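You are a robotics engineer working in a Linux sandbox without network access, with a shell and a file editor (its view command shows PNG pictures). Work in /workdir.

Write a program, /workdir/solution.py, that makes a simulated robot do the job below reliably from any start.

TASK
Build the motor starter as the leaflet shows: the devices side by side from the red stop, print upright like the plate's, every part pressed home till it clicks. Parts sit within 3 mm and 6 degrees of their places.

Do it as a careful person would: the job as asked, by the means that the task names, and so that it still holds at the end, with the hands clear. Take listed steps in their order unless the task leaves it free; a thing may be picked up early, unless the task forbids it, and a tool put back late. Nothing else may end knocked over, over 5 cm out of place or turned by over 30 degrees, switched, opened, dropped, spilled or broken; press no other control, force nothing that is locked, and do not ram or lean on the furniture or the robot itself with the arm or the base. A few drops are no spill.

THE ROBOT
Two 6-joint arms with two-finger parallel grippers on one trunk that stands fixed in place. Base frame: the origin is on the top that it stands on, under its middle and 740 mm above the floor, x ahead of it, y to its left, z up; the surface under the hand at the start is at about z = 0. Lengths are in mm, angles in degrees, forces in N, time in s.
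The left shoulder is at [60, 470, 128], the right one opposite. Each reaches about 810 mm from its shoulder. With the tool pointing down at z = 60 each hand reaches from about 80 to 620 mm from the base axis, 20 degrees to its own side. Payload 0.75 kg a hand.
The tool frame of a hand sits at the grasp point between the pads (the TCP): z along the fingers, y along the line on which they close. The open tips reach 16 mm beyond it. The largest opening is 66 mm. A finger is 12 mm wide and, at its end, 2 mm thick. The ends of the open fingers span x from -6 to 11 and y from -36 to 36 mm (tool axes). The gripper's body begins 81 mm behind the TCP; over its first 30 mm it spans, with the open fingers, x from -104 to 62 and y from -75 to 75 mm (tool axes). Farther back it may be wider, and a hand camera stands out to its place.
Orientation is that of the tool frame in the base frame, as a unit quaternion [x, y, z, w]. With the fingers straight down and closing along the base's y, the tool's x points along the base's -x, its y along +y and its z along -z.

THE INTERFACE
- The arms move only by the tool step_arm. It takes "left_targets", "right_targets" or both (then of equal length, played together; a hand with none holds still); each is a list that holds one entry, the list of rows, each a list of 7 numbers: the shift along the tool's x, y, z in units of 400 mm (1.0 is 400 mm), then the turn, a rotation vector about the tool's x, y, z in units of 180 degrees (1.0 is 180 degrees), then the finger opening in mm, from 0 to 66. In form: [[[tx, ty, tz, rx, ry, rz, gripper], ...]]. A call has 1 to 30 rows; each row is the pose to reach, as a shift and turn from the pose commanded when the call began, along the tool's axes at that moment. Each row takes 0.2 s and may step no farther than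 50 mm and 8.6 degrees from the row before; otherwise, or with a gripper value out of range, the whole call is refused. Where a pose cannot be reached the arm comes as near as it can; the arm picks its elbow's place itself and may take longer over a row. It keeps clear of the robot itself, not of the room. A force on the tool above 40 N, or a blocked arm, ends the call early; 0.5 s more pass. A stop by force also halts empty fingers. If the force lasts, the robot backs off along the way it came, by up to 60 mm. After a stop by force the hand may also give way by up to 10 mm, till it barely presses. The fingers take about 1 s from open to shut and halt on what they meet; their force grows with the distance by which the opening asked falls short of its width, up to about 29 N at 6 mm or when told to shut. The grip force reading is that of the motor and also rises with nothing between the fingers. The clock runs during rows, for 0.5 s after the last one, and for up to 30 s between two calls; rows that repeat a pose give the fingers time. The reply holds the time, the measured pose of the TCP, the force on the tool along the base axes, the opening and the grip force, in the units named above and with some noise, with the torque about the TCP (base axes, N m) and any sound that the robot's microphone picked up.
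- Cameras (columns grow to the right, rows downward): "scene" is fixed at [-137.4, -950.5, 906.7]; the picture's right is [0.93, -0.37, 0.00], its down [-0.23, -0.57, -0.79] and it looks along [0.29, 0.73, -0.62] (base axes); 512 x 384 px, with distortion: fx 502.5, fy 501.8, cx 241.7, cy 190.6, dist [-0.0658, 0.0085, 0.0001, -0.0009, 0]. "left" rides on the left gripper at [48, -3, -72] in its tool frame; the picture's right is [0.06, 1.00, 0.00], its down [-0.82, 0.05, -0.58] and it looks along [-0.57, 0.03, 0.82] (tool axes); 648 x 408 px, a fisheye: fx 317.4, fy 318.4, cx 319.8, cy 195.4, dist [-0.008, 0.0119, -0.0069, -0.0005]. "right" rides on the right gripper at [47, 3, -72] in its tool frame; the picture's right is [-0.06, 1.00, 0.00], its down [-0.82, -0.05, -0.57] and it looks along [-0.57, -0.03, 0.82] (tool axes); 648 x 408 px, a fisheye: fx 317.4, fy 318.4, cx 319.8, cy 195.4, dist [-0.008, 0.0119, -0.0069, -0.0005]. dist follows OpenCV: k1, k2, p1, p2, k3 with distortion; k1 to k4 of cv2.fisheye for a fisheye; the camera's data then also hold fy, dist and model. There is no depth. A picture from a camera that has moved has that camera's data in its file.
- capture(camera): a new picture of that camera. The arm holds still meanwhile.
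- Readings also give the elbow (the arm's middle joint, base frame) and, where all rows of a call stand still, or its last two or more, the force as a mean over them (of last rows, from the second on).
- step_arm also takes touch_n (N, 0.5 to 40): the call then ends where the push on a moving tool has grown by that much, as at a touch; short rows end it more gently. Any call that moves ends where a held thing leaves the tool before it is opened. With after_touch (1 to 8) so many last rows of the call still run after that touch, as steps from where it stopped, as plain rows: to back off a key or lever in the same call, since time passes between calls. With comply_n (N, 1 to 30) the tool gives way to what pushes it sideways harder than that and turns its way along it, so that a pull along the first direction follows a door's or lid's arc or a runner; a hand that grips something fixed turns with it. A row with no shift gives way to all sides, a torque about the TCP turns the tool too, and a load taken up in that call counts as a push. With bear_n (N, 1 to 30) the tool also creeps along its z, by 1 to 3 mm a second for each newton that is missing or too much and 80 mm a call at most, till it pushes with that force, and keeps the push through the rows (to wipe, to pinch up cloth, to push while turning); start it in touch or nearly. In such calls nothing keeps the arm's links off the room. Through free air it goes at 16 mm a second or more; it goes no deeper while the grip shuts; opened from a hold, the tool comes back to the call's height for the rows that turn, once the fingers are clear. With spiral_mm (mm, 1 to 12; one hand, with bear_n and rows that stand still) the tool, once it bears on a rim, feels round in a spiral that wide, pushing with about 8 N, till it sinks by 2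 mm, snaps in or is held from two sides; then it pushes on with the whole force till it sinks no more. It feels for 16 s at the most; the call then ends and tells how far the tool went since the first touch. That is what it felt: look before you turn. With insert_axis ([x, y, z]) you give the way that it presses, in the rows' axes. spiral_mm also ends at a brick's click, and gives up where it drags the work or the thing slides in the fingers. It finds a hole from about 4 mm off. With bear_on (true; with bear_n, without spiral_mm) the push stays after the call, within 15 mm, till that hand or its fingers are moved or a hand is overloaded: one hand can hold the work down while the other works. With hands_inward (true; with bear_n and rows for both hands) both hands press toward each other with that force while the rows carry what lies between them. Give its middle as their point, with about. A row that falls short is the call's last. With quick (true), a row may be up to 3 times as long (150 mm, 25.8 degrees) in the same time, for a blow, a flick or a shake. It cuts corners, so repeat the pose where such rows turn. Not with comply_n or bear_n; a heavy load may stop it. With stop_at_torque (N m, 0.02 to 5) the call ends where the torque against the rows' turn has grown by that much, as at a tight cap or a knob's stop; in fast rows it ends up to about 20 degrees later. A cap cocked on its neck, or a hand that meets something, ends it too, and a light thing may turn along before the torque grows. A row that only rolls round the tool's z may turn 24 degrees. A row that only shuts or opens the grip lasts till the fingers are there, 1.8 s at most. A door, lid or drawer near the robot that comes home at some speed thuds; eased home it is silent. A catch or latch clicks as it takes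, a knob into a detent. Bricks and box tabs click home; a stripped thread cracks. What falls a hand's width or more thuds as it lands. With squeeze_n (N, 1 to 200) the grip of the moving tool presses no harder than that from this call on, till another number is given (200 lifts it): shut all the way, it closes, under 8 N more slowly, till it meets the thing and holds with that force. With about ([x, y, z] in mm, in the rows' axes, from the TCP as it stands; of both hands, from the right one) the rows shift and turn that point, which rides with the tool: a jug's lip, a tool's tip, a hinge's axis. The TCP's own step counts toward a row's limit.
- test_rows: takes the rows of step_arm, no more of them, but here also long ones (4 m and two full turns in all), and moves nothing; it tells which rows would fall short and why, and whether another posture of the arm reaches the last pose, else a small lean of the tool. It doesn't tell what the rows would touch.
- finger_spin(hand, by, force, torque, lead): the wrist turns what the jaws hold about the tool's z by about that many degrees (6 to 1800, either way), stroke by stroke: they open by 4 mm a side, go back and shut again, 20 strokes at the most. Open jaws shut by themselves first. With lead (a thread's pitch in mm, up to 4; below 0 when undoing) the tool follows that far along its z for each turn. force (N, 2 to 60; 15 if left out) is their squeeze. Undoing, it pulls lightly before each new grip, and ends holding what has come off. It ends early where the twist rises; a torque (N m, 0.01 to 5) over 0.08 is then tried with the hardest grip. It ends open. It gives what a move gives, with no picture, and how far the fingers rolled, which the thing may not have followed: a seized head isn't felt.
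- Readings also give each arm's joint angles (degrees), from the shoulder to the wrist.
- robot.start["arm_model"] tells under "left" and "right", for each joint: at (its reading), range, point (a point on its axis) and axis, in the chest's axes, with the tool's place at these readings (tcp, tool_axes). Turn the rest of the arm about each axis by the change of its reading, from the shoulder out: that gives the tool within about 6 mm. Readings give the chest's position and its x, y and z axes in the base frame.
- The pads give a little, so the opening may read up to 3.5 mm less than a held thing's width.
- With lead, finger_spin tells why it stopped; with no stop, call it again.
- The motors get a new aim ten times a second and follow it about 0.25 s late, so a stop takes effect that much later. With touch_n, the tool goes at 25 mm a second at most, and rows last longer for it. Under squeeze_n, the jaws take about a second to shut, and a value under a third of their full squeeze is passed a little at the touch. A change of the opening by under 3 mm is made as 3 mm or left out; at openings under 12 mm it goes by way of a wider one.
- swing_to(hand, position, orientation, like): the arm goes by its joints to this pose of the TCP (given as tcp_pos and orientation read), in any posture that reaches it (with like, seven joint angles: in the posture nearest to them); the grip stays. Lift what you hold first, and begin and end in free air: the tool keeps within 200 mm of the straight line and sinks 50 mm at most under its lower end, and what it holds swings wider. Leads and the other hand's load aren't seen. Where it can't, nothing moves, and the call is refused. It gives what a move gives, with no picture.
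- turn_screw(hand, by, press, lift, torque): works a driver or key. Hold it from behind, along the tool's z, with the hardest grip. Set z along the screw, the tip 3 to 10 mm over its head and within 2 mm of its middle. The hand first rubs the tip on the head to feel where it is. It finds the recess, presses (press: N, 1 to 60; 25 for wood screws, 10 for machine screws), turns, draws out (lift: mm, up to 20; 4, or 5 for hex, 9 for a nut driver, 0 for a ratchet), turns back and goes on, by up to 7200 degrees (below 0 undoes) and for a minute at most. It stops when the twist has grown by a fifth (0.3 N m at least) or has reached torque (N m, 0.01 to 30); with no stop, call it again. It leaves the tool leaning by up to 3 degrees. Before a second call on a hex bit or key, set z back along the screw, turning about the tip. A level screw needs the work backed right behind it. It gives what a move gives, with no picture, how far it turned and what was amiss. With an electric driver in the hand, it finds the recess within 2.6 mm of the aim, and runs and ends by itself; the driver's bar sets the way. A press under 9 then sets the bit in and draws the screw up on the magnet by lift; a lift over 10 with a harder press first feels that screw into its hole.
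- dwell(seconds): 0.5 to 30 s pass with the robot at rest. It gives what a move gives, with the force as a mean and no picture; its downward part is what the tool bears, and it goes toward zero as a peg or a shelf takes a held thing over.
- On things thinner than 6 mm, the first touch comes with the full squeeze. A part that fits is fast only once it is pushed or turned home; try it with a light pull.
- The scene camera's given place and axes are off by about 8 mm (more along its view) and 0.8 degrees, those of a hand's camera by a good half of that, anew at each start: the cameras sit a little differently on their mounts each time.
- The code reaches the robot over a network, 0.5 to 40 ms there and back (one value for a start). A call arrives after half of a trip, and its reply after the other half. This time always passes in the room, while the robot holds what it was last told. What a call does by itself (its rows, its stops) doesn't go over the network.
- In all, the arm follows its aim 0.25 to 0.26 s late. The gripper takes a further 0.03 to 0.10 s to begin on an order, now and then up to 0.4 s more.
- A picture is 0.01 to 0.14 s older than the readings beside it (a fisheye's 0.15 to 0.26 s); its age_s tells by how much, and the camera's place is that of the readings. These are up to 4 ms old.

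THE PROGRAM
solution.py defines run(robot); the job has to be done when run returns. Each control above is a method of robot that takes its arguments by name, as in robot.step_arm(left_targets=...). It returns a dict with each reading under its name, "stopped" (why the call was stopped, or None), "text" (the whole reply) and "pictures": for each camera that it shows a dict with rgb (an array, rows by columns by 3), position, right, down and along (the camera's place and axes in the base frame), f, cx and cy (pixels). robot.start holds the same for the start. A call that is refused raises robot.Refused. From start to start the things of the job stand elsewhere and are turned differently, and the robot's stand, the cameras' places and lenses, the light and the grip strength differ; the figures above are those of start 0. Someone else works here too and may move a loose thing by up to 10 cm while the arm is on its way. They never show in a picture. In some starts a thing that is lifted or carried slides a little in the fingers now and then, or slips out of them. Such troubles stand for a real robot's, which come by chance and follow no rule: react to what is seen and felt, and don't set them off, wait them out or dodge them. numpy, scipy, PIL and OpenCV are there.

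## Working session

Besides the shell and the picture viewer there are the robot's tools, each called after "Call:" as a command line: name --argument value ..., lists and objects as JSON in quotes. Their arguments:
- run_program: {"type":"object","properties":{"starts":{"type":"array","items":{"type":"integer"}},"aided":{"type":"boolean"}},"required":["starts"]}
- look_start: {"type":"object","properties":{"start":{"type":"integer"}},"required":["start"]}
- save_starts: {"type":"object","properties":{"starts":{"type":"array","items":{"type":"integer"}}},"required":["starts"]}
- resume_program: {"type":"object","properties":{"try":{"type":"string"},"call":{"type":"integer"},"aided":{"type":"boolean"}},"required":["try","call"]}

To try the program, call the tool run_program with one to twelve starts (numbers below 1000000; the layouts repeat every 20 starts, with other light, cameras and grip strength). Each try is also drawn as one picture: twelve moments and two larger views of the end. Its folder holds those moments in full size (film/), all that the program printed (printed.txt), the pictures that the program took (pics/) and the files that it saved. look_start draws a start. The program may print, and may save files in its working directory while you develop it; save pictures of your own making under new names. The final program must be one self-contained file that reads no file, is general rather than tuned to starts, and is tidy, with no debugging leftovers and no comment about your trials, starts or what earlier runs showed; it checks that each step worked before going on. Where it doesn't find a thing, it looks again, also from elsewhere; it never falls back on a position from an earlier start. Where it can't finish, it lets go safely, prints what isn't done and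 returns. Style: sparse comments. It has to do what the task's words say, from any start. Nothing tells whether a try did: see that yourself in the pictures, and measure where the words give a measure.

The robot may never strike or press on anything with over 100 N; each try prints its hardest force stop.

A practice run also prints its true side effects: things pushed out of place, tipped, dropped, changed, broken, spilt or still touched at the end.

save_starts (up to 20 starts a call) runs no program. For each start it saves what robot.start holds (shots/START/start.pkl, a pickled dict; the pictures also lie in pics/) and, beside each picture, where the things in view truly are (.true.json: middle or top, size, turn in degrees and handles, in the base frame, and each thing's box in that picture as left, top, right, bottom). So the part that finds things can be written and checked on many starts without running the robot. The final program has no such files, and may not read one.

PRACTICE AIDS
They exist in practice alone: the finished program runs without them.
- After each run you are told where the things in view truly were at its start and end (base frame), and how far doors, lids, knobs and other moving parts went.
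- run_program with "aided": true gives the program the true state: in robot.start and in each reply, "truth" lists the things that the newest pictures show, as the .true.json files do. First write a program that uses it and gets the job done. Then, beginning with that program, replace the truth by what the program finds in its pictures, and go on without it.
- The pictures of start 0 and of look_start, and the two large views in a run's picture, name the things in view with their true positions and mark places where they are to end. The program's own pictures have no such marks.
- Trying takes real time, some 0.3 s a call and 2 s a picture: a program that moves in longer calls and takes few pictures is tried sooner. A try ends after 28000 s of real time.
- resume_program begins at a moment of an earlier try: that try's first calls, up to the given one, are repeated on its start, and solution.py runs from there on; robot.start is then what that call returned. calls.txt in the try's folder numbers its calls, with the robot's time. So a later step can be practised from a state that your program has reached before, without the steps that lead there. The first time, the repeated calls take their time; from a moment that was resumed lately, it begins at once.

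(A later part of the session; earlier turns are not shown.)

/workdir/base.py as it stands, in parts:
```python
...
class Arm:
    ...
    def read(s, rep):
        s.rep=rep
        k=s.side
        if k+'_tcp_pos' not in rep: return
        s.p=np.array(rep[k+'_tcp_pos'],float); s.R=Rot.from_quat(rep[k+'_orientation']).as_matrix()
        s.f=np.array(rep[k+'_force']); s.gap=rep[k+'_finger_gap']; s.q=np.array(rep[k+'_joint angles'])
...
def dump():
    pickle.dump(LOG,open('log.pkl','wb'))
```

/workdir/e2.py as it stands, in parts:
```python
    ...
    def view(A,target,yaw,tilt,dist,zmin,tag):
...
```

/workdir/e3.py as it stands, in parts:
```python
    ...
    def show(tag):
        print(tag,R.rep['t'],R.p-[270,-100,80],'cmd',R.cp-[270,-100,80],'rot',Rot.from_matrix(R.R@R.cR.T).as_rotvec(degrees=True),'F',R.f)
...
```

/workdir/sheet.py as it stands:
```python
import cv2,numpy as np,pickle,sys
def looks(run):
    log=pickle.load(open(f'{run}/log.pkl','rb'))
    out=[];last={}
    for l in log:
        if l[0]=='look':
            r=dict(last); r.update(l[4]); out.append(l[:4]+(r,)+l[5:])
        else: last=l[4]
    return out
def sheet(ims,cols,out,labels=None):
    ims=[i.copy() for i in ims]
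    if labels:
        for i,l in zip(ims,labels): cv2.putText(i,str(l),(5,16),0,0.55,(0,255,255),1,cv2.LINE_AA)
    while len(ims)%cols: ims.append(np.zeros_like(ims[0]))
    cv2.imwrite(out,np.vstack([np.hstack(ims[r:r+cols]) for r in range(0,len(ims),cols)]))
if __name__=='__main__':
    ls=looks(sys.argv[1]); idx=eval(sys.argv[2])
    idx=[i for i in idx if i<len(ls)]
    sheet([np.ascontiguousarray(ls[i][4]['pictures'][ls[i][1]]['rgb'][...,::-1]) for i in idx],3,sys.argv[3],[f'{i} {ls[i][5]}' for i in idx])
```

```bash
mkdir -p /workdir/src; cd /workdir; cat > src/a_geom.py <<'EOF'
"""Builds the motor starter: finds the parts with the hand cameras, sets them on the rail and clicks them home."""
import cv2
import numpy as np
from scipy.optimize import least_squares
from scipy.spatial.transform import Rotation


# ---------------------------------------------------------------- geometry

def rot(vector):
    return Rotation.from_rotvec(np.asarray(vector, float), degrees=True).as_matrix()


def rotvec(matrix):
    return Rotation.from_matrix(matrix).as_rotvec(degrees=True)


def pose(position=(0, 0, 0), matrix=None):
    T = np.eye(4)
    T[:3, 3] = position
    if matrix is not None:
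        T[:3, :3] = matrix
    return T


def flat(x, y, z, yaw):
    return pose((x, y, z), rot((0, 0, yaw)))


def inv(T):
    return pose(-T[:3, :3].T @ T[:3, 3], T[:3, :3].T)


def apply(T, points):
    return np.asarray(points, float) @ T[:3, :3].T + T[:3, 3]


def motion(six):
    return pose(six[:3], rot(six[3:]))


def as_six(T):
    return np.r_[T[:3, 3], rotvec(T[:3, :3])]


def yaw_of(T):
    return float(np.degrees(np.arctan2(T[1, 0], T[0, 0])))


def shifted(T, shift):
    return pose(shift) @ T


def wrap(angle):
    return (angle + 180) % 360 - 180


norm = np.linalg.norm

EOF
cat > fing.py <<'EOF'
import sys,pickle,glob
exec(open('src/a_geom.py').read())
from sheet import looks, sheet
np.set_printoptions(precision=2,suppress=True,linewidth=160)
def project(pic,P):
    r=np.hypot(P[...,0],P[...,1])+1e-9; th=np.arctan2(r,P[...,2]); t2=th*th; k=pic['dist']
    s=th*(1+t2*(k[0]+t2*(k[1]+t2*(k[2]+t2*k[3]))))/r
    return np.stack([pic['f']*s*P[...,0]+pic['cx'],pic['fy']*s*P[...,1]+pic['cy']],-1)
data=[]  # (key, pic, gap, mount)
def add(key,d,side):
    pic=d['pictures'][side];T=pose(d[side+'_tcp_pos'],Rot.from_quat(d[side+'_orientation']).as_matrix())
    C=pose(pic['position'],np.c_[pic['right'],pic['down'],pic['along']])
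    M=inv(T)@C; M[:3,:3]=rot(rotvec(M[:3,:3])); M[:3,3]=[47.5,-2.6 if side=='left' else 2.6,-71.9]
    data.append((key,pic,d[side+'_finger_gap'],M))
Rot=Rotation
for i in range(20):
    d=pickle.load(open(f'shots/{i}/start.pkl','rb'))
    for side in ('left','right'): add((i,side),d,side)
for i in (8,18):
    for l in looks(f'runs/004_start{i}'):
        if l[5]!='gap0': add((i,l[1]),l[4],l[1])
V={'A':[8.39,-0.08,11.34],'B':[-1.37,-.07,11.46],'A2':[8.4,1.5,11.4],'E':[18.1,24.62,-39.93],'G':[-14,4,-45],'D':[9.97,5.91,-47.44],'C':[2.19,1.71,-6.68],'H':[11,7,-57]}
lines=[('A','B',.15,.85,1),('A2','E',.05,.85,1),('B','G',.03,.95,1)]
names=['A','B','A2','E','G']
def pts(Vv,gap):
    a=[];b=[];sg=[]
    for s in (-1,1):
        for li,(p,q,t0,t1,_) in enumerate(lines):
            n=5 if li==0 else 20
            t=np.linspace(t0,t1,n)[:,None]
            P=np.array(Vv[p])*(1-t)+np.array(Vv[q])*t; Q=P+(np.array(Vv[q])-Vv[p])*0.01
            for X,o in ((P,a),(Q,b)):
                o.append((X+[0,gap/2,0])*[1,s,1])
            sg+= [s*(-1 if li==1 else 1)]*n
    return np.vstack(a),np.vstack(b),np.array(sg)
def measure(pic,M,gap,L):
    a,b,sg=pts(V,gap); u=project(pic,apply(inv(M),a)); v=project(pic,apply(inv(M),b))
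    t=(v-u); t/=norm(t,axis=1)[:,None]; n=np.c_[-t[:,1],t[:,0]]*sg[:,None]
    d=np.arange(-L,L+1)
    g=cv2.GaussianBlur(pic['rgb'].max(2).astype(np.float32),(0,0),0.8)
    X=(u[:,None]+d[None,:,None]*n[:,None]).astype(np.float32)
    pr=cv2.remap(g,X[...,0],X[...,1],cv2.INTER_LINEAR,borderMode=cv2.BORDER_REPLICATE)
    gr=np.gradient(pr,axis=1)
    sc=gr*(np.minimum.accumulate(-pr,axis=1)>-1e9)
    k=np.clip(np.argmax(gr*np.exp(-np.maximum(np.roll(pr,3,1)-60,0)/20),1),1,2*L-1); i=np.arange(len(k))
    den=gr[i,k-1]-2*gr[i,k]+gr[i,k+1]
    off=np.clip(0.5*(gr[i,k-1]-gr[i,k+1])/np.minimum(den,-1e-6),-1,1)
    ok=(gr[i,k]>6)&(u[:,1]<400)&(u[:,0]>30)&(u[:,0]<618)
    return u+(d[k]+off)[:,None]*n,n,ok
keys=sorted(set(d[0] for d in data)); X={k:np.zeros(6) for k in keys}
def resid(Vv,x,d,m):
    a,_,_=pts(Vv,d[2]); M=pose(x[:3])@d[3]@pose((0,0,0),rot(x[3:]))
    return ((project(d[1],apply(inv(M),a))-m[0])*m[1]).sum(1)*m[2]
for it,L in enumerate((25,20,12,8,5,4,4)):
    ms=[measure(d[1],pose(X[d[0]][:3])@d[3]@pose((0,0,0),rot(X[d[0]][3:])),d[2],L) for d in data]
    def unpack(z): return {n:z[3*i:3*i+3] for i,n in enumerate(names)},{k:z[15+6*i:21+6*i] for i,k in enumerate(keys)}
    z0=np.r_[np.concatenate([V[n] for n in names]),np.concatenate([X[k] for k in keys])]
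    def f(z):
        Vv,Xx=unpack(z)
        r=[resid(Vv,Xx[d[0]],d,m) for d,m in zip(data,ms)]
        r=np.concatenate(r); r=r/np.sqrt(1+(r/(L/6))**2)
        return np.r_[r*.5,np.concatenate([Xx[k]/[3,3,3,.4,.4,.4] for k in keys]),(z[:15]-z0[:15])*.1,(Vv['A2'][2]-Vv['A'][2])*10,(Vv['B'][2]-Vv['A'][2])*3,(Vv['A2'][0]-Vv['A'][0])*10,(Vv['E'][2]+40)*10,(Vv['G'][2]+45)*10]
    s=least_squares(f,z0,max_nfev=6)
    Vv,X=unpack(s.x); V.update(Vv)
    r=np.concatenate([resid(V,X[d[0]],d,m)[m[2]] for d,m in zip(data,ms)])
    print(L,np.median(abs(r)),np.percentile(abs(r),90),{n:V[n] for n in names})
for k in keys: print(k,X[k])
A=np.array([X[k] for k in keys]); print(A.mean(0),A.std(0))
pickle.dump((V,X),open('tmp/fing.pkl','wb'))
ims=[]
for d in data[40:52]:
    im=np.ascontiguousarray(d[1]['rgb'][...,::-1]); x=X[d[0]]
    for u in project(d[1],apply(inv(pose(x[:3])@d[3]@pose((0,0,0),rot(x[3:]))),pts(V,d[2])[0])): cv2.circle(im,(int(u[0]*16),int(u[1]*16)),16,(0,0,255),-1,cv2.LINE_AA,4)
    ims.append(im)
sheet(ims[:9],3,'tmp/a.png')
EOF
time python3 fing.py
```

```text
25 0.45527426011196503 10.590966180426253 {'A': array([ 8.23,  0.24, 16.17]), 'B': array([-2.49,  0.53, 16.18]), 'A2': array([ 8.24,  1.72, 16.15]), 'E': array([ 19.3 ,  26.39, -40.01]), 'G': array([-23.33,   6.29, -44.99])}
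20 0.16691003462536408 0.7867262225237087 {'A': array([ 7.76, -0.02, 15.84]), 'B': array([-1.9 , -0.05, 15.84]), 'A2': array([ 7.76,  2.57, 15.84]), 'E': array([ 19.1 ,  26.3 , -39.99]), 'G': array([-23.8 ,   6.02, -45.  ])}
12 0.13830788901514646 0.4314543773221951 {'A': array([ 7.92,  0.01, 15.95]), 'B': array([-1.81, -0.04, 15.93]), 'A2': array([ 7.92,  2.35, 15.95]), 'E': array([ 19.12,  26.57, -40.  ]), 'G': array([-23.76,   6.03, -45.  ])}
8 0.13349542264288636 0.40984700302704785 {'A': array([ 7.92,  0.01, 16.07]), 'B': array([-1.79, -0.04, 16.05]), 'A2': array([ 7.92,  2.38, 16.07]), 'E': array([ 19.16,  26.63, -40.  ]), 'G': array([-23.79,   6.04, -45.  ])}
5 0.13582463183915272 0.41833285328027264 {'A': array([ 7.97, -0.  , 16.21]), 'B': array([-1.76, -0.04, 16.19]), 'A2': array([ 7.97,  2.35, 16.21]), 'E': array([ 19.24,  26.66, -40.  ]), 'G': array([-23.79,   6.06, -45.  ])}
4 0.13571756531601084 0.457315683916683 {'A': array([ 8.01, -0.  , 16.19]), 'B': array([-1.72, -0.05, 16.17]), 'A2': array([ 8.01,  2.32, 16.19]), 'E': array([ 19.27,  26.67, -40.  ]), 'G': array([-23.75,   6.06, -45.  ])}
4 0.13492025078900924 0.46816728782222305 {'A': array([ 8.02, -0.  , 16.17]), 'B': array([-1.72, -0.05, 16.15]), 'A2': array([ 8.02,  2.3 , 16.17]), 'E': array([ 19.27,  26.66, -40.  ]), 'G': array([-23.74,   6.05, -45.  ])}
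(0, 'left') [-3.46  1.07  6.62 -0.11  0.    0.06]
(0, 'right') [-0.2   1.46 -2.7  -0.3   0.08 -0.05]
(1, 'left') [ 5.58  0.   -8.34 -0.26 -0.   -0.06]
(1, 'right') [-4.28  3.82  0.88 -0.14 -0.   -0.39]
(2, 'left') [ 1.61  4.59  0.43  0.08  0.32 -0.26]
(2, 'right') [-2.62 -0.22  2.21 -0.07  0.02  0.05]
(3, 'left') [1.53 0.52 4.25 0.24 0.03 0.05]
(3, 'right') [ 3.01  0.96 -0.64  0.    0.07  0.07]
(4, 'left') [ 6.12  1.33 -8.45  0.09  0.13  0.2 ]
(4, 'right') [ 3.35  3.56 -2.65 -0.2   0.07  0.23]
(5, 'left') [-4.82 -1.44  1.6  -0.13  0.18 -0.04]
(5, 'right') [-2.03 -0.01  9.1   0.06 -0.07 -0.22]
(6, 'left') [ 4.32  1.2  -2.84  0.12  0.2   0.04]
(6, 'right') [ 1.65 -0.53 -0.46  0.28 -0.06  0.  ]
(7, 'left') [ 2.9   0.68 -4.87  0.1   0.16 -0.03]
(7, 'right') [-1.61  3.09  0.71  0.05  0.04  0.33]
(8, 'left') [-0.68 -1.32 -3.4   0.08  0.08  0.53]
(8, 'right') [ 3.37  1.72 -1.69  0.18  0.12  0.13]
(9, 'left') [-0.27 -2.43 -1.8   0.2  -0.13  0.12]
(9, 'right') [-0.27  4.81 -8.86 -0.13 -0.03  0.54]
(10, 'left') [-0.51  0.22 -1.59  0.16 -0.02 -0.22]
(10, 'right') [-2.35  3.25  5.69 -0.18 -0.03  0.14]
(11, 'left') [-4.76  0.73 -2.02 -0.07  0.04  0.2 ]
(11, 'right') [ 0.36  2.77  0.59  0.1  -0.07  0.02]
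(12, 'left') [-3.22  3.71  0.41  0.06  0.02  0.26]
(12, 'right') [ 1.16 -3.24  2.44  0.33 -0.16 -0.24]
(13, 'left') [-3.55 -1.01  2.59 -0.    0.03 -0.33]
(13, 'right') [ 6.08  4.27 -7.93 -0.16  0.06  0.21]
(14, 'left') [-1.28  2.9  -3.36 -0.11 -0.03 -0.15]
(14, 'right') [-1.33  1.32  7.43  0.13  0.01 -0.13]
(15, 'left') [0.25 2.79 1.16 0.01 0.09 0.02]
(15, 'right') [ 2.14  3.24 -1.14 -0.16  0.06  0.25]
(16, 'left') [ 0.76 -3.41 -2.74 -0.07  0.   -0.34]
(16, 'right') [-5.08 -1.68  4.23 -0.14 -0.18 -0.17]
(17, 'left') [-4.2  -0.22 -2.01 -0.1   0.07  0.35]
(17, 'right') [-2.21 -1.03  6.43  0.08 -0.21  0.15]
(18, 'left') [-0.83 -2.73  5.15  0.04 -0.04  0.38]
(18, 'right') [ 1.06  2.02  4.33 -0.02  0.05 -0.4 ]
(19, 'left') [ 0.95  1.14 -1.06 -0.01 -0.06  0.02]
(19, 'right') [ 3.37 -1.77  2.18 -0.13 -0.09  0.26]
[-0.    0.9  -0.   -0.    0.02  0.04] [3.02 2.19 4.31 0.15 0.1  0.23]
real	1m40.006s
user	1m48.604s
sys	0m0.483s
```

```bash
cd /workdir; cat > src/b_shape.py <<'EOF'
# ---------------------------------------------------------------- shapes

def box(width, length, z0, z1, colour, x=0.0, y=0.0):
    return (x - width / 2, y - length / 2, z0), (x + width / 2, y + length / 2, z1), colour


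class Shape:
    """A union of boxes with flat prints and round marks on it, and the edge pieces that a picture can show."""

    def __init__(self, boxes, prints=(), rings=(), step=4.0):
        self.parts = boxes, prints, rings
        self.lo, self.hi, self.colour = (np.array(v, float) for v in zip(*boxes, *prints))
        self.solids = len(boxes)
        self.rings = np.array(rings, float).reshape(-1, 4)
        self.bounds = np.array([self.lo.min(0), self.hi.max(0)])
        pieces = [self.edge_pieces(i, axis, step) for i in range(len(self.lo)) for axis in range(3)]
        for x, y, z, radius in self.rings:
            angle = np.linspace(0, 2 * np.pi, 7)
            circle = np.c_[x + radius * 1.1 * np.cos(angle), y + radius * 1.1 * np.sin(angle), np.full(7, z)]
            pieces.append(np.stack([circle[:-1], circle[1:]], 1))
        pieces = np.concatenate(pieces)
        _, first = np.unique(np.round(pieces.mean(1) * 2), axis=0, return_index=True)
        self.edges = pieces[np.sort(first)]

    def inside(self, points, margin=0.0):
        """Index of the last box that holds each point, or -1."""
        n = len(self.lo) if margin else self.solids
        within = ((points[:, None] > self.lo[:n] - margin) & (points[:, None] < self.hi[:n] + margin)).all(2)
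        return np.where(within.any(1), n - 1 - within[:, ::-1].argmax(1), -1)

    def edge_pieces(self, i, axis, step):
        lo, hi = self.lo[i], self.hi[i]
        length = hi[axis] - lo[axis]
        if length < 2:
            return np.zeros((0, 2, 3))
        ticks = np.linspace(lo[axis] + 0.5, hi[axis] - 0.5, max(1, round(length / step)) + 1)
        u, v = (axis + 1) % 3, (axis + 2) % 3
        pieces = []
        for a in {lo[u], hi[u]}:
            for b in {lo[v], hi[v]}:
                line = np.zeros((len(ticks), 3))
                line[:, axis], line[:, u], line[:, v] = ticks, a, b
                pieces.append(np.stack([line[:-1], line[1:]], 1))
        pieces = np.concatenate(pieces)
        if i >= self.solids:
            return pieces
        around = np.array([self.inside(pieces.mean(1) + 0.3 * (a * np.eye(3)[u] + b * np.eye(3)[v])) >= 0
                           for a in (-1, 1) for b in (-1, 1)])
        return pieces[around.sum(0) % 2 == 1]

    def hits(self, origin, points):
        """For rays from origin to points: the share of the way at which each first meets the shape."""
        direction = points - origin
        direction = np.where(np.abs(direction) < 1e-9, 1e-9, direction)[:, None]
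        a, b = (self.lo[:self.solids] - origin) / direction, (self.hi[:self.solids] - origin) / direction
        enter, leave = np.minimum(a, b).max(2), np.maximum(a, b).min(2)
        return np.where((enter < leave) & (leave > 0), enter, np.inf).min(1)

EOF
cat > src/d_view.py <<'EOF'
# ---------------------------------------------------------------- pictures

FINGER_EDGES = (((8.0, 0.0, 16.2), (-1.7, 0.0, 16.2), 0.15, 0.85, 1),
                ((8.0, 2.3, 16.2), (19.27, 26.66, -40.0), 0.05, 0.85, -1),
                ((-1.7, -0.05, 16.2), (-23.74, 6.05, -45.0), 0.03, 0.95, 1))
FINGER_OUTLINE = ((-38, 10, -84), (-1.7, 0, 16.2), (8, 0, 16.2), (8, 2.3, 16.2), (19.3, 26.7, -40),
                  (25, 30, -47), (26, 90, -47))


class Body:
    def __init__(self, shape, T=None, name=""):
        self.shape, self.T, self.name = shape, T, name


class View:
    """A hand camera's picture. tool is where the tool is believed to be, mount the camera's place on it."""

    def __init__(self, picture, tool, mount, gap):
        self.rgb, self.lens = picture["rgb"], picture
        self.tool, self.mount, self.gap = tool, mount, gap
        self.tones = cv2.GaussianBlur(16 * np.sqrt(self.rgb.astype(np.float32) + 10), (0, 0), 0.7)
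        self.clear = self.clear_mask()

    @property
    def camera(self):
        return self.tool @ self.mount

    def lens_map(self, points):
        radius = np.hypot(points[..., 0], points[..., 1]) + 1e-9
        angle = np.minimum(np.arctan2(radius, points[..., 2]), 1.5)
        scale = angle * np.polyval([*self.lens["dist"][3::-1], 1], angle ** 2) / radius
        return np.stack([self.lens["f"] * scale * points[..., 0] + self.lens["cx"],
                         self.lens["fy"] * scale * points[..., 1] + self.lens["cy"]], -1)

    def project(self, points):
        return self.lens_map(apply(inv(self.camera), points))

    def clear_mask(self):
        """Pixels that show neither the fingers nor the lens's dark border."""
        height, width = self.rgb.shape[:2]
        mask = np.zeros((height, width), np.uint8)
        cv2.circle(mask, (round(self.lens["cx"]), round(self.lens["cy"])), round(self.lens["f"] * 1.04), 1, -1)
        corners = np.array(FINGER_OUTLINE, float) + (0, self.gap / 2, 0)
        outline = np.concatenate([np.linspace(a, b, 12) for a, b in zip(corners, corners[1:])])
        for side in (-1, 1):
            polygon = self.lens_map(apply(inv(self.mount), outline * (1, side, 1)))
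            polygon = np.vstack([polygon, [width / 2 + side * width, 2 * height]])
            cv2.fillPoly(mask, [np.round(polygon).astype(np.int32)], 0)
        return cv2.erode(mask, np.ones((7, 7), np.uint8), borderValue=0).astype(np.float32)

    def sample(self, image, pixels):
        grid = np.asarray(pixels, np.float32).reshape(-1, 2)
        spare = -len(grid) % 512
        grid = np.pad(grid, ((0, spare), (0, 0))).reshape(-1, 512, 2)
        values = cv2.remap(image, grid, None, cv2.INTER_LINEAR).reshape(-1, *image.shape[2:])
        return values[:len(values) - spare].reshape(*np.shape(pixels)[:-1], *image.shape[2:])

    def unhidden(self, points, bodies):
        eye = self.camera[:3, 3]
        seen = self.sample(self.clear, self.project(points)) > 0.99
        for body in bodies:
            back = inv(body.T)
            far = norm(points[seen] - eye, axis=1)
            seen[seen] = body.shape.hits(apply(back, eye), apply(back, points[seen])) * far > far - 0.5
        return seen

    def edge_peaks(self, ends, reach):
        """Looks across each projected edge piece; gives its normal, and the offsets and weights of the steps there."""
        along = ends[:, 1] - ends[:, 0]
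        normal = along[:, ::-1] * (-1, 1) / norm(along, axis=1)[:, None]
        offsets = np.arange(-reach - 2, reach + 3)
        spots = ends[:, None, 0] + np.linspace(0.1, 0.9, 5)[:, None] * along[:, None]
        grid = spots[:, :, None] + offsets[:, None] * normal[:, None, None]
        profile = self.sample(self.tones, grid).mean(1)
        slope = (profile[:, 2:] - profile[:, :-2]) / 2
        grey = slope.mean(2)
        strength = np.sqrt(grey ** 2 + ((slope - grey[..., None]) ** 2).sum(2))
        left, middle, right = strength[:, :-2], strength[:, 1:-1], strength[:, 2:]
        peak = (middle > left) & (middle >= right) & (self.sample(self.clear, grid[:, 2, 2:-2]) > 0.5)
        place = offsets[2:-2] + np.clip((left - right) / np.minimum(2 * (left - 2 * middle + right), -1e-6), -1, 1)
        return normal, place, np.where(peak, middle ** 2 / (middle ** 2 + 9), 0)

    def visible_edges(self, bodies, others):
        edges = np.concatenate([apply(body.T, body.shape.edges) for body in bodies])
        ends = self.project(edges)
        edges = edges[norm(ends[:, 1] - ends[:, 0], axis=1) > 1.5]
        return edges[self.unhidden(edges.mean(1), [*bodies, *others])] if len(edges) else edges


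class Fit:
    """Moves bodies as one till their edges lie on the picture's. spread is how far they may go (mm, degrees)."""

    def __init__(self, view, bodies, others, pivot, spread, reaches=(10, 5, 3)):
        self.six, self.support, self.count = np.zeros(6), 0.0, 0
        self.pivot = pivot
        prior = np.diag(1 / np.maximum(spread, 1e-4) ** 2)
        self.information = prior
        for reach in reaches:
            moved = [Body(body.shape, self.move @ body.T) for body in bodies]
            edges = view.visible_edges(moved, others)
            self.count = len(edges)
            if self.count < 8:
                self.support = 0.0
                return
            ends = view.project(edges)
            normal, place, weight = view.edge_peaks(ends, reach)
            weight *= np.minimum(norm(ends[:, 1] - ends[:, 0], axis=1) / 6, 1)[:, None] ** 0.5
            points = apply(inv(self.move), edges.mean(1))
            base = view.project(edges.mean(1))

            def offset(six):
                return ((view.project(apply(self.moved_by(six), points)) - base) * normal).sum(1)

            slopes = np.stack([offset(self.six + 0.01 * e) for e in np.eye(6)], 1) / 0.01
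            for width in np.geomspace(reach / 2, max(reach / 4, 0.7), 6):
                miss = place - offset(self.six)[:, None]
                belief = weight * np.exp(-0.5 * (miss / width) ** 2)
                trust = belief.sum(1) / (belief.sum(1) + 0.25)
                pull = (belief * miss).sum(1) / (belief.sum(1) + 1e-9)
                scaled = slopes.T * trust / (1.5 * width) ** 2
                self.information = scaled @ slopes + prior
                self.six = self.six + np.linalg.solve(self.information, scaled @ pull - prior @ self.six)
            self.support = float((belief.max(1)).mean())

    def moved_by(self, six):
        return self.pivot @ motion(six) @ inv(self.pivot)

    @property
    def move(self):
        return self.moved_by(self.six)

EOF
cat > models0.py <<'EOF'
GREY=(130,134,142); WHITE=(235,235,230); BLACK=(40,40,42); LIGHT=(205,205,200); BLUE=(35,75,175)
def device(w,l,notch,foot,body,colour,fl=None):
    fl=l if fl is None else fl
    return [box(w,l,foot,body,colour)]+[box(w,(fl-notch)/2,0,foot,colour,y=s*(fl+notch)/4) for s in (-1,1)]
def rims(w,l,t,z0,z1,colour,ends=0):
    return [box(t,l-ends,z0,z1,colour,x=s*(w+t)/2) for s in (-1,1)]+[box(w-ends,t,z0,z1,colour,y=s*(l+t)/2) for s in (-1,1)]
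def screws(xs,y,z,r=2.5): return [(x,s*y,z,r) for x in xs for s in (-1,1)]
P0=dict(
 breaker=dict(w=52,l=80,notch=37,foot=5,body=49,nl=45,top=67,lw=48,ll=7,ly=-8,lt=73,pl=10,py=16,pw=50,sx=16,sy=31,sr=2.5),
 holder=dict(w=18,l=80,notch=37,foot=5,body=49,nl=45,top=65,pw=13,pl=31,t=2,rim=70,sy=31,sr=2.5),
 contactor=dict(w=45,l=80,notch=37,foot=5,body=45,nl=46,top=64,pw=31,pl=37,t=2.5,rim=68,sx=15,sy=32,sr=2.5),
 timer=dict(w=18,l=80,notch=37,foot=5,body=49,nl=45,top=65,dy=-6,dr=6.5,pw=15,pl=11,py=15,sy=31,sr=2.5),
 socket=dict(w=28,l=58,notch=37,foot=5,body=33,pw=22,pl=29,t=2.5,rim=38,sx=8.5,sy=24,sr=2.5),
 terminal=dict(w=12,l=50,notch=37,foot=5,body=31,nl=40,top=45,sy=12,sr=4),
 stop=dict(w=14,l=46,notch=37,foot=5,body=33,pw=9,pl=29,t=2,rim=38),
 carrier=dict(w=12,l=30,h=22),
 aux=dict(w=30,l=36,h=23,pw=8,sx=8,sy=11,sr=2.2),
 relay=dict(w=21,l=28,h=34,pw=8,pl=9),
 marker=dict(w=8,l=28,h=22,pw=5,pl=23),
 board=dict(w=240,l=280,h=8,pw=110,pl=16,py=-125),
 plate=dict(w=300,l=136,h=6,rw=280,rl=35,rt=13,fl=4.5,sx=-133,sw=10,sl=44,st=47,pw=290,pl=15,py=-56,s0=-105,s1=0,s2=105,sr=3.5,sz=8),
)
def build(name,p):
    g=type('p',(),p)
    if name in('breaker','holder','contactor','timer','socket','terminal','stop'):
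        c=dict(breaker=LIGHT,holder=GREY,contactor=BLACK,timer=BLUE,socket=BLACK,terminal=GREY,stop=(190,170,125))[name]
        b=device(g.w,g.l,g.notch,g.foot,g.body,c); pr=[]; r=[]
        top=g.body
        if 'nl' in p: b.append(box(g.w,g.nl,g.body,g.top,c)); top=g.top
        if 'rim' in p: b+=rims(g.pw,g.pl,g.t,top,g.rim,c)
        if 'sy' in p: r+=screws((-g.sx,0,g.sx) if 'sx' in p else (0,),g.sy,(g.top+.1 if name=='terminal' else g.body+.6),g.sr)
        if name=='breaker': b.append(box(g.lw,g.ll,g.top,g.lt,BLACK,y=g.ly))
        if name in('breaker','timer'): pr.append(box(g.pw,g.pl,g.top,g.top,WHITE,y=g.py))
        if name=='timer': r.append((0,g.dy,67,g.dr))
        return b,pr,r
    if name in('carrier','aux','relay','marker','board'):
        c=dict(carrier=(50,140,70),aux=GREY,relay=(220,105,35),marker=(210,175,40),board=(50,90,150))[name]
        b=[box(g.w,g.l,0,g.h,c)]; pr=[]; r=[]
        if 'pw' in p: pr.append(box(g.pw,p.get('pl',g.pw),g.h,g.h,WHITE,y=p.get('py',0)))
        if 'sx' in p: r=screws((-g.sx,g.sx),g.sy,g.h+.6,g.sr)
        return b,pr,r
    if name=='plate':
        c=(160,162,165)
        b=[box(g.w,g.l,0,g.h,c),box(g.sw,g.sl,g.h,g.st,(190,40,35),x=g.sx)]+[box(g.rw,g.fl,g.rt-1,g.rt,c,y=s*(g.rl-g.fl)/2) for s in (-1,1)]
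        return b,[box(g.pw,g.pl,g.h,g.h,WHITE,y=g.py)],[(x,0,g.sz,g.sr) for x in (g.s0,g.s1,g.s2)]
EOF
cat > dev.py <<'EOF'
import sys,pickle,glob,time
for f in ('a_geom','b_shape','d_view'): exec(open(f'/workdir/src/{f}.py').read())
exec(open('/workdir/models0.py').read())
from sheet import looks, sheet
np.set_printoptions(precision=2,suppress=True,linewidth=170)
NAMES={'circuit breaker':'breaker','fuse holder':'holder','rail contactor':'contactor','blue timer':'timer','relay socket':'socket','grey terminal':'terminal','blue terminal':'terminal','earth terminal':'terminal','end stop':'stop','fuse carrier':'carrier','auxiliary block':'aux','orange relay':'relay','yellow marker':'marker','mounting plate':'plate','terminal kit board':'board','switchgear kit board':'board'}
FX=pickle.load(open('/workdir/tmp/fing.pkl','rb'))[1]
def read_pose(d,side): return pose(d[side+'_tcp_pos'],Rotation.from_quat(d[side+'_orientation']).as_matrix())
def mount_for(start,side):
    d=pickle.load(open(f'/workdir/shots/{start}/start.pkl','rb')); pic=d['pictures'][side]
    M=inv(read_pose(d,side))@pose(pic['position'],np.c_[pic['right'],pic['down'],pic['along']])
    M[:3,:3]=rot(rotvec(M[:3,:3])); M[:3,3]=[47.5,-2.6 if side=='left' else 2.6,-71.9]
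    x=FX[(start,side)]
    return pose(x[:3])@M@pose((0,0,0),rot(x[3:]))
def draw(view,bodies,k=1,others=(),col=(0,0,255)):
    im=cv2.resize(np.ascontiguousarray(view.rgb[...,::-1]),None,fx=k,fy=k,interpolation=cv2.INTER_CUBIC)
    e=view.project(view.visible_edges(bodies,others))
    for a,b in e:
        m=(a+b)/2; a=m+(a-m)*.5; b=m+(b-m)*.5
        cv2.line(im,tuple(np.round(((a+.5)*k-.5)*16).astype(int)),tuple(np.round(((b+.5)*k-.5)*16).astype(int)),col,1,cv2.LINE_AA,4)
    cs,_=cv2.findContours(cv2.resize(view.clear.astype(np.uint8),None,fx=k,fy=k,interpolation=0),cv2.RETR_LIST,cv2.CHAIN_APPROX_NONE)
    cv2.drawContours(im,cs,-1,(0,160,0),1)
    return im
EOF
cat > m1.py <<'EOF'
from dev import *
ls=looks('runs/003_start3')
log=pickle.load(open('runs/003_start3/log.pkl','rb'))
import json
truth=json.load(open('shots/3/pics/000_scene.true.json'))['things']+[{'name':'terminal kit board','centre':[289,-328,4],'yaw':-93,'foot_top_z':[0,8]},{'name':'switchgear kit board','centre':[316,271,4],'yaw':-86,'foot_top_z':[0,8]}]
S={n:Shape(*build(n,p),step=8 if n in('board','plate') else 4) for n,p in P0.items()}
bodies=[Body(S[NAMES[t['name']]],flat(*t['centre'][:2],t['foot_top_z'][0],t['yaw']),NAMES[t['name']]) for t in truth]
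M={s:mount_for(3,s) for s in('left','right')}
E={'left':np.eye(4),'right':pose((0,0,0),rot((0,0,7)))}
out=[];ims=[]
for i,l in enumerate(ls[:74]):
    side=l[1];d=l[4];T=read_pose(d,side)
    v=View(d['pictures'][side],T@E[side],M[side],66)
    t0=time.time()
    best=None
    first=i in(0,36)
    for trial in range(12 if first else 3):
        v.tool=T@E[side]@motion(np.random.randn(6)*([5,5,3,2,2,3] if first else [3,3,2,1,1,1]))if trial else T@E[side]
        f=Fit(v,bodies,[],v.tool,[10,10,10,5,5,5],(30,20,10,5,3) if first else (16,8,4,3))
        if best is None or f.support>best[0]: best=(f.support,inv(f.move)@v.tool,f.count,f.information)
    v.tool=best[1]; E[side]=inv(T)@v.tool
    print(i,l[5],round(best[0],2),best[2],as_six(E[side]),round(time.time()-t0,2),flush=True)
    out.append((i,v.tool,best[0])); ims.append(draw(v,bodies))
pickle.dump(out,open('tmp/poses3.pkl','wb'))
sheet([ims[i] for i in (0,4,8,12,16,20,30,34,36,39,48,57,66,67,70)],3,'tmp/a.png')
EOF
time python3 m1.py
```

```text
0 br_0_24 0.44 942 [-0.74  2.88  0.09 -2.89 -1.65  1.09] 1.09
1 fh_0_24 0.42 1064 [-1.15  2.83  1.44 -2.57 -1.48  1.45] 0.2
2 co_0_24 0.41 1096 [-1.24  1.63  0.65 -2.32 -1.5   1.36] 0.21
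3 ax_0_24 0.48 461 [-0.45 -0.16  2.5  -3.21 -1.98  0.1 ] 0.11
4 so_0_24 0.49 405 [-0.58  0.97  0.48 -2.88 -1.07  0.21] 0.1
5 ti_0_24 0.47 400 [-0.27  1.71 -0.49 -3.13 -0.66  0.45] 0.1
6 br_0_-12 0.3 1008 [-0.52  0.39  2.08 -0.67 -4.03  2.13] 0.19
7 fh_0_-12 0.37 1140 [-3.8  -1.76 -3.21 -0.5  -1.81  2.52] 0.21
8 co_0_-12 0.34 1180 [-2.21 -4.05 -3.15 -0.88 -1.85  2.9 ] 0.21
9 ax_0_-12 0.43 468 [-1.19 -1.2  -2.98 -0.93 -2.15  2.9 ] 0.11
10 so_0_-12 0.42 441 [-3.   -2.03 -2.27 -1.81 -1.34  2.18] 0.11
11 ti_0_-12 0.48 423 [-1.39 -0.59 -2.17 -2.33 -1.3   2.43] 0.11
12 br_-90_-15 0.19 1544 [ 7.51 -2.18 -1.86 -1.71 -2.34  1.28] 0.29
13 fh_-90_-15 0.19 1587 [ 8.14 -0.87  0.29 -1.57 -3.5   1.94] 0.31
14 co_-90_-15 0.16 1410 [ 7.97  1.39 -1.68 -0.21 -3.78  2.49] 0.3
15 ax_-90_-15 0.2 1380 [ 7.98  0.93 -2.44  0.49 -3.3   2.21] 0.27
16 so_-90_-15 0.17 1561 [ 9.27 -0.49 -1.97  0.37 -2.29  1.86] 0.31
17 ti_-90_-15 0.37 1504 [ 2.46 -1.4   0.06  0.26  3.13  2.12] 0.28
18 br_90_-15 0.21 610 [-2.61 -4.82 -0.58  1.37  2.67  0.86] 0.13
19 fh_90_-15 0.36 845 [ 1.43 -4.14 -2.75  2.63 -1.6   1.6 ] 0.17
20 co_90_-15 0.35 1005 [ 2.67 -4.12 -3.71  2.44 -1.17  1.2 ] 0.19
21 ax_90_-15 0.39 845 [ 1.63 -1.86 -2.33  2.8  -1.86  0.68] 0.17
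22 so_90_-15 0.4 699 [-0.1  -2.7  -4.27  3.05 -0.97  1.22] 0.15
23 ti_90_-15 0.36 523 [-0.99 -3.26 -4.88  2.1  -0.77  2.05] 0.12
24 br_90_24 0.29 585 [-2.43  3.34 -2.45  0.75 -1.54  2.9 ] 0.13
25 fh_90_24 0.36 717 [-1.21  1.26  0.41  0.15 -2.63  2.96] 0.15
26 co_90_24 0.25 834 [ 1.09  1.07 -1.74  1.33 -2.02  2.68] 0.17
27 ax_90_24 0.23 623 [-0.33  3.32  2.15  1.48 -1.83  2.9 ] 0.15
28 so_90_24 0.06 274 [ 2.58 11.98  7.54 -0.07 -1.95  2.59] 0.11
29 ti_90_24 0.0 99 [14.22 28.94 13.86 -1.64 -0.75  1.18] 0.08
30 plL100_0_24 0.0 189 [33.9   6.08 35.3  -1.82 -1.61  1.55] 0.12
31 plL30_0_24 0.0 109 [ 90.62 -11.04  70.74  -1.82  -1.61   1.55] 0.08
32 plL-50_0_24 0.0 0 [179.5   19.12 136.69  -1.82  -1.61   1.55] 0.01
33 plL100_90_0 0.0 0 [ 95.94 268.35 114.36  -1.82  -1.61   1.55] 0.01
34 plL30_90_0 0.0 0 [ 38.15 271.32  78.53  -1.82  -1.61   1.55] 0.01
35 plL-50_90_0 0.0 0 [-43.66 272.66  77.58  -1.82  -1.61   1.55] 0.0
36 g_0_24 0.38 908 [ 1.16  2.79 -6.28 -1.7  -2.49  3.91] 1.01
37 bl_0_24 0.39 592 [-0.5   4.22 -7.22 -0.47 -2.43  4.66] 0.14
38 fc_0_24 0.44 497 [-0.09  3.22 -6.82 -0.28 -2.31  4.72] 0.12
39 es_0_24 0.43 701 [ 0.18  3.39 -5.57 -0.99 -2.63  4.35] 0.16
40 or_0_24 0.5 261 [ 0.25  3.51 -6.37 -0.85 -2.54  4.64] 0.09
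41 ym_0_24 0.52 201 [ 0.07  3.37 -7.96 -0.44 -2.76  4.68] 0.07
42 g_0_-12 0.37 1083 [ 4.46  4.72 -9.71 -2.   -1.25  4.58] 0.23
43 bl_0_-12 0.38 737 [ 1.73  5.84 -9.43 -1.07 -2.03  4.7 ] 0.17
44 fc_0_-12 0.39 571 [ 0.53  4.99 -9.96 -0.49 -1.71  4.21] 0.14
45 es_0_-12 0.38 698 [  2.04   3.54 -11.08  -1.73  -0.92   3.84] 0.16
46 or_0_-12 0.51 259 [  1.48   3.21 -10.86  -1.45  -1.78   4.16] 0.09
47 ym_0_-12 0.41 230 [ -1.82   2.72 -10.8   -1.16  -1.84   4.11] 0.09
48 g_-90_-15 0.35 689 [ 3.65 -4.93 -9.19 -0.84  0.96  4.43] 0.17
49 bl_-90_-15 0.38 339 [  4.81  -2.27 -10.66  -0.63   0.66   5.03] 0.11
50 fc_-90_-15 0.37 506 [  1.93  -3.01 -10.04  -0.89   0.93   4.53] 0.13
51 es_-90_-15 0.38 679 [  3.54  -3.8  -10.38  -1.06   0.86   4.19] 0.16
52 or_-90_-15 0.46 539 [ 3.51 -3.26 -9.04 -1.21  0.5   4.48] 0.13
53 ym_-90_-15 0.38 451 [  2.24  -1.26 -10.35  -1.19   0.78   4.59] 0.12
54 g_90_-15 0.2 1662 [  4.91  -1.27 -22.26  -2.62  -1.04   5.61] 0.32
55 bl_90_-15 0.28 1460 [-4.07 -1.04 -8.61  1.57 -1.07  4.32] 0.29
56 fc_90_-15 0.29 1441 [-1.67  0.93 -9.52  1.58 -1.01  4.37] 0.28
57 es_90_-15 0.31 1464 [-2.65  1.56 -9.05  1.57 -1.8   4.29] 0.28
58 or_90_-15 0.3 1321 [ -2.84   1.3  -10.15   1.19  -1.41   4.54] 0.24
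59 ym_90_-15 0.27 1271 [-2.81 -0.03 -9.1   1.84 -1.05  4.51] 0.24
60 g_90_24 0.27 700 [-2.29  4.76 -7.49  0.23 -2.49  3.46] 0.15
61 bl_90_24 0.22 687 [-1.47  2.55 -6.49  0.44 -3.76  3.93] 0.15
62 fc_90_24 0.3 612 [-8.76  4.77 -9.85  0.2  -1.85  4.48] 0.14
63 es_90_24 0.17 533 [-12.15   6.38  -7.42  -0.65  -1.9    4.05] 0.14
64 or_90_24 0.1 83 [-25.52  18.22  -8.89  -0.63  -5.48   5.73] 0.09
65 ym_90_24 0.08 45 [-57.35  38.42  -9.13  -2.77  -7.09   5.48] 0.1
66 plR-140_90_0 0.0 239 [-72.81  74.92  16.67  -2.49  -5.87   5.78] 0.14
67 plR-60_90_0 0.0 18 [-60.24 159.76  53.77  -2.49  -5.87   5.78] 0.08
68 plR20_90_0 0.0 0 [ 18.69 250.41  72.65  -2.49  -5.87   5.78] 0.01
69 plR100_90_0 0.0 0 [ 69.96 273.36 104.6   -2.49  -5.87   5.78] 0.01
70 plR-140_0_24 0.0 0 [230.44 142.81 180.18  -2.49  -5.87   5.78] 0.01
71 plR-60_0_24 0.0 0 [234.64  67.43 176.98  -2.49  -5.87   5.78] 0.0Traceback (most recent call last):
  File "/workdir/m1.py", line 22, in <module>
    print(i,l[5],round(best[0],2),best[2],as_six(E[side]),round(time.time()-t0,2),flush=True)
                                          ~~~~~~^^^^^^^^^
  File "<string>", line 43, in as_six
  File "<string>", line 15, in rotvec
  File "scipy/spatial/transform/_rotation.pyx", line 1143, in scipy.spatial.transform._rotation.Rotation.from_matrix
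ValueError: Non-positive determinant (left-handed or null coordinate frame) in rotation matrix 0: [[ 0. -0.  0.]
 [-0.  0. -0.]
 [ 0. -0.  0.]].

real	0m14.522s
user	0m14.541s
sys	0m0.329s
```

```bash
cd /workdir; python3 - <<'EOF'
s=open('src/a_geom.py').read()
s=s.replace('''def inv(T):
    return pose(-T[:3, :3].T @ T[:3, 3], T[:3, :3].T)
''','''def inv(T):
    return np.linalg.inv(T)
''')
open('src/a_geom.py','w').write(s)
s=open('m1.py').read()
s=s.replace("range(12 if first else 3)","range(12 if first else 4)").replace("first=i in(0,36)","first=i%6==0").replace("[5,5,3,2,2,3]","[5,5,3,3,3,2]")
open('m1.py','w').write(s)
EOF
time python3 m1.py | tail -62
```

```text
12 br_-90_-15 0.35 1616 [ 3.2  -0.11 -1.05  0.02  2.94  2.36] 1.6
13 fh_-90_-15 0.35 1639 [ 1.63  1.1   0.79 -0.79  2.55  2.71] 0.4
14 co_-90_-15 0.34 1435 [ 0.62  0.18  1.1  -1.08  2.12  2.86] 0.39
15 ax_-90_-15 0.37 1397 [ 1.23 -0.86  0.78 -0.79  2.78  2.46] 0.36
16 so_-90_-15 0.35 1652 [ 1.59 -0.88  0.34 -0.14  3.15  2.2 ] 0.4
17 ti_-90_-15 0.37 1504 [ 2.46 -1.4   0.05  0.26  3.13  2.11] 0.38
18 br_90_-15 0.33 624 [ 0.24 -5.36 -6.5   1.66 -1.81  1.91] 0.74
19 fh_90_-15 0.35 844 [ 1.83 -4.39 -3.43  2.34 -1.99  1.71] 0.23
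20 co_90_-15 0.35 1006 [ 2.68 -4.15 -3.72  2.41 -1.19  1.21] 0.25
21 ax_90_-15 0.42 846 [ 2.02 -1.8  -2.08  2.82 -2.    0.66] 0.23
22 so_90_-15 0.39 698 [-0.45 -2.77 -4.23  3.06 -0.88  1.18] 0.2
23 ti_90_-15 0.38 519 [-1.44 -3.33 -4.58  2.18 -0.57  1.93] 0.16
24 br_90_24 0.44 597 [-2.82  1.63 -2.57 -0.9  -1.42  2.04] 0.71
25 fh_90_24 0.39 745 [-1.88  1.61  1.02  0.31 -2.23  2.97] 0.21
26 co_90_24 0.41 842 [-0.37  1.45  1.09  0.8  -1.55  2.73] 0.24
27 ax_90_24 0.44 781 [-1.06  2.68  1.82  0.85 -1.78  2.79] 0.23
28 so_90_24 0.44 720 [-0.96  2.47  2.66  0.17 -2.54  2.82] 0.2
29 ti_90_24 0.41 547 [-1.28  1.98  0.91 -1.02 -2.7   2.03] 0.16
30 plL100_0_24 0.41 1030 [-1.92 -3.05  2.68 -3.2  -1.91  0.54] 1.14
31 plL30_0_24 0.43 515 [-2.45 -3.82  5.69 -2.95 -1.26  0.44] 0.17
32 plL-50_0_24 0.49 445 [-2.91 -1.76  7.63 -1.27 -0.42 -0.08] 0.16
33 plL100_90_0 0.34 1135 [ 7.36 -3.77  0.34  1.45 -2.23  1.6 ] 0.29
34 plL30_90_0 0.33 891 [ 5.45 -1.98  3.08  1.75 -2.51  1.73] 0.25
35 plL-50_90_0 0.44 676 [ 2.56  0.16  5.42  2.51 -1.91  1.22] 0.22
36 g_0_24 0.38 909 [ 1.16  2.77 -6.3  -1.72 -2.48  3.9 ] 1.06
37 bl_0_24 0.39 592 [-0.49  4.21 -7.22 -0.47 -2.43  4.65] 0.19
38 fc_0_24 0.44 497 [-0.11  3.21 -6.82 -0.28 -2.31  4.71] 0.17
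39 es_0_24 0.43 698 [ 0.17  3.38 -5.57 -0.99 -2.63  4.35] 0.21
40 or_0_24 0.49 261 [ 0.22  3.49 -6.41 -0.87 -2.51  4.63] 0.12
41 ym_0_24 0.52 201 [ 0.08  3.37 -7.96 -0.44 -2.77  4.68] 0.1
42 g_0_-12 0.36 1085 [ 4.47  4.78 -9.74 -1.94 -1.25  4.58] 1.26
43 bl_0_-12 0.38 737 [ 1.76  5.82 -9.41 -1.09 -2.03  4.71] 0.22
44 fc_0_-12 0.39 569 [ 0.5   4.97 -9.98 -0.5  -1.69  4.21] 0.19
45 es_0_-12 0.36 683 [ 2.56  4.1  -8.87 -1.2  -1.73  3.92] 0.21
46 or_0_-12 0.51 259 [  1.49   3.21 -10.87  -1.46  -1.78   4.16] 0.12
47 ym_0_-12 0.41 230 [ -1.82   2.72 -10.81  -1.16  -1.84   4.12] 0.11
48 g_-90_-15 0.35 688 [ 3.65 -5.04 -9.08 -0.88  0.98  4.42] 0.89
49 bl_-90_-15 0.38 340 [  4.79  -2.31 -10.6   -0.66   0.68   5.02] 0.13
50 fc_-90_-15 0.37 507 [  1.93  -3.01 -10.03  -0.89   0.93   4.53] 0.17
51 es_-90_-15 0.38 679 [  3.52  -3.79 -10.39  -1.06   0.87   4.2 ] 0.21
52 or_-90_-15 0.46 539 [ 3.53 -3.28 -9.06 -1.21  0.5   4.47] 0.18
53 ym_-90_-15 0.38 451 [  2.24  -1.27 -10.37  -1.2    0.79   4.59] 0.16
54 g_90_-15 0.24 1616 [ -3.02   1.83 -11.     1.    -1.79   3.92] 1.75
55 bl_90_-15 0.28 1459 [-4.11 -1.04 -8.58  1.57 -1.07  4.32] 0.38
56 fc_90_-15 0.29 1441 [-1.63  0.89 -9.56  1.55 -1.04  4.38] 0.37
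57 es_90_-15 0.3 1465 [-3.05  1.83 -8.87  1.72 -1.75  4.24] 0.37
58 or_90_-15 0.29 1316 [ -2.24   1.55 -10.51   1.53  -1.45   4.44] 0.33
59 ym_90_-15 0.28 1281 [-1.53 -0.28 -9.8   1.93 -1.07  4.52] 0.34
60 g_90_24 0.42 700 [-6.33  4.43 -9.49 -0.39 -1.2   3.93] 0.88
61 bl_90_24 0.41 670 [-8.08  4.22 -9.38  0.37 -1.26  4.56] 0.21
62 fc_90_24 0.43 639 [-6.38  3.61 -8.93  0.13 -0.94  4.46] 0.2
63 es_90_24 0.41 661 [-5.88  3.81 -8.6   0.11 -1.53  4.26] 0.2
64 or_90_24 0.4 550 [-5.32  4.01 -8.84  0.93 -1.11  4.72] 0.18
65 ym_90_24 0.36 505 [-5.61  3.66 -9.38  1.77 -1.44  5.1 ] 0.17
66 plR-140_90_0 0.4 683 [-4.22  4.18 -6.58  0.14 -2.7   4.56] 0.91
67 plR-60_90_0 0.39 837 [-3.2   4.59 -6.7  -0.44 -3.08  4.6 ] 0.25
68 plR20_90_0 0.32 1009 [-1.34  4.75 -7.17 -0.64 -3.41  4.48] 0.28
69 plR100_90_0 0.29 1163 [ -3.04   1.78 -14.08  -0.82  -3.2    4.07] 0.3
70 plR-140_0_24 0.47 679 [ 0.81  5.56 -7.43 -1.37 -1.72  4.28] 0.21
71 plR-60_0_24 0.45 454 [-0.93  2.47 -4.83 -1.97  0.37  4.27] 0.16
72 plR20_0_24 0.46 439 [ 0.62  0.35 -3.64 -2.92 -0.02  3.79] 0.62
73 plR100_0_24 0.4 582 [-3.14  0.77 -9.95 -4.07 -0.31  3.17] 0.18
real	0m29.651s
user	0m29.992s
sys	0m0.456s
```

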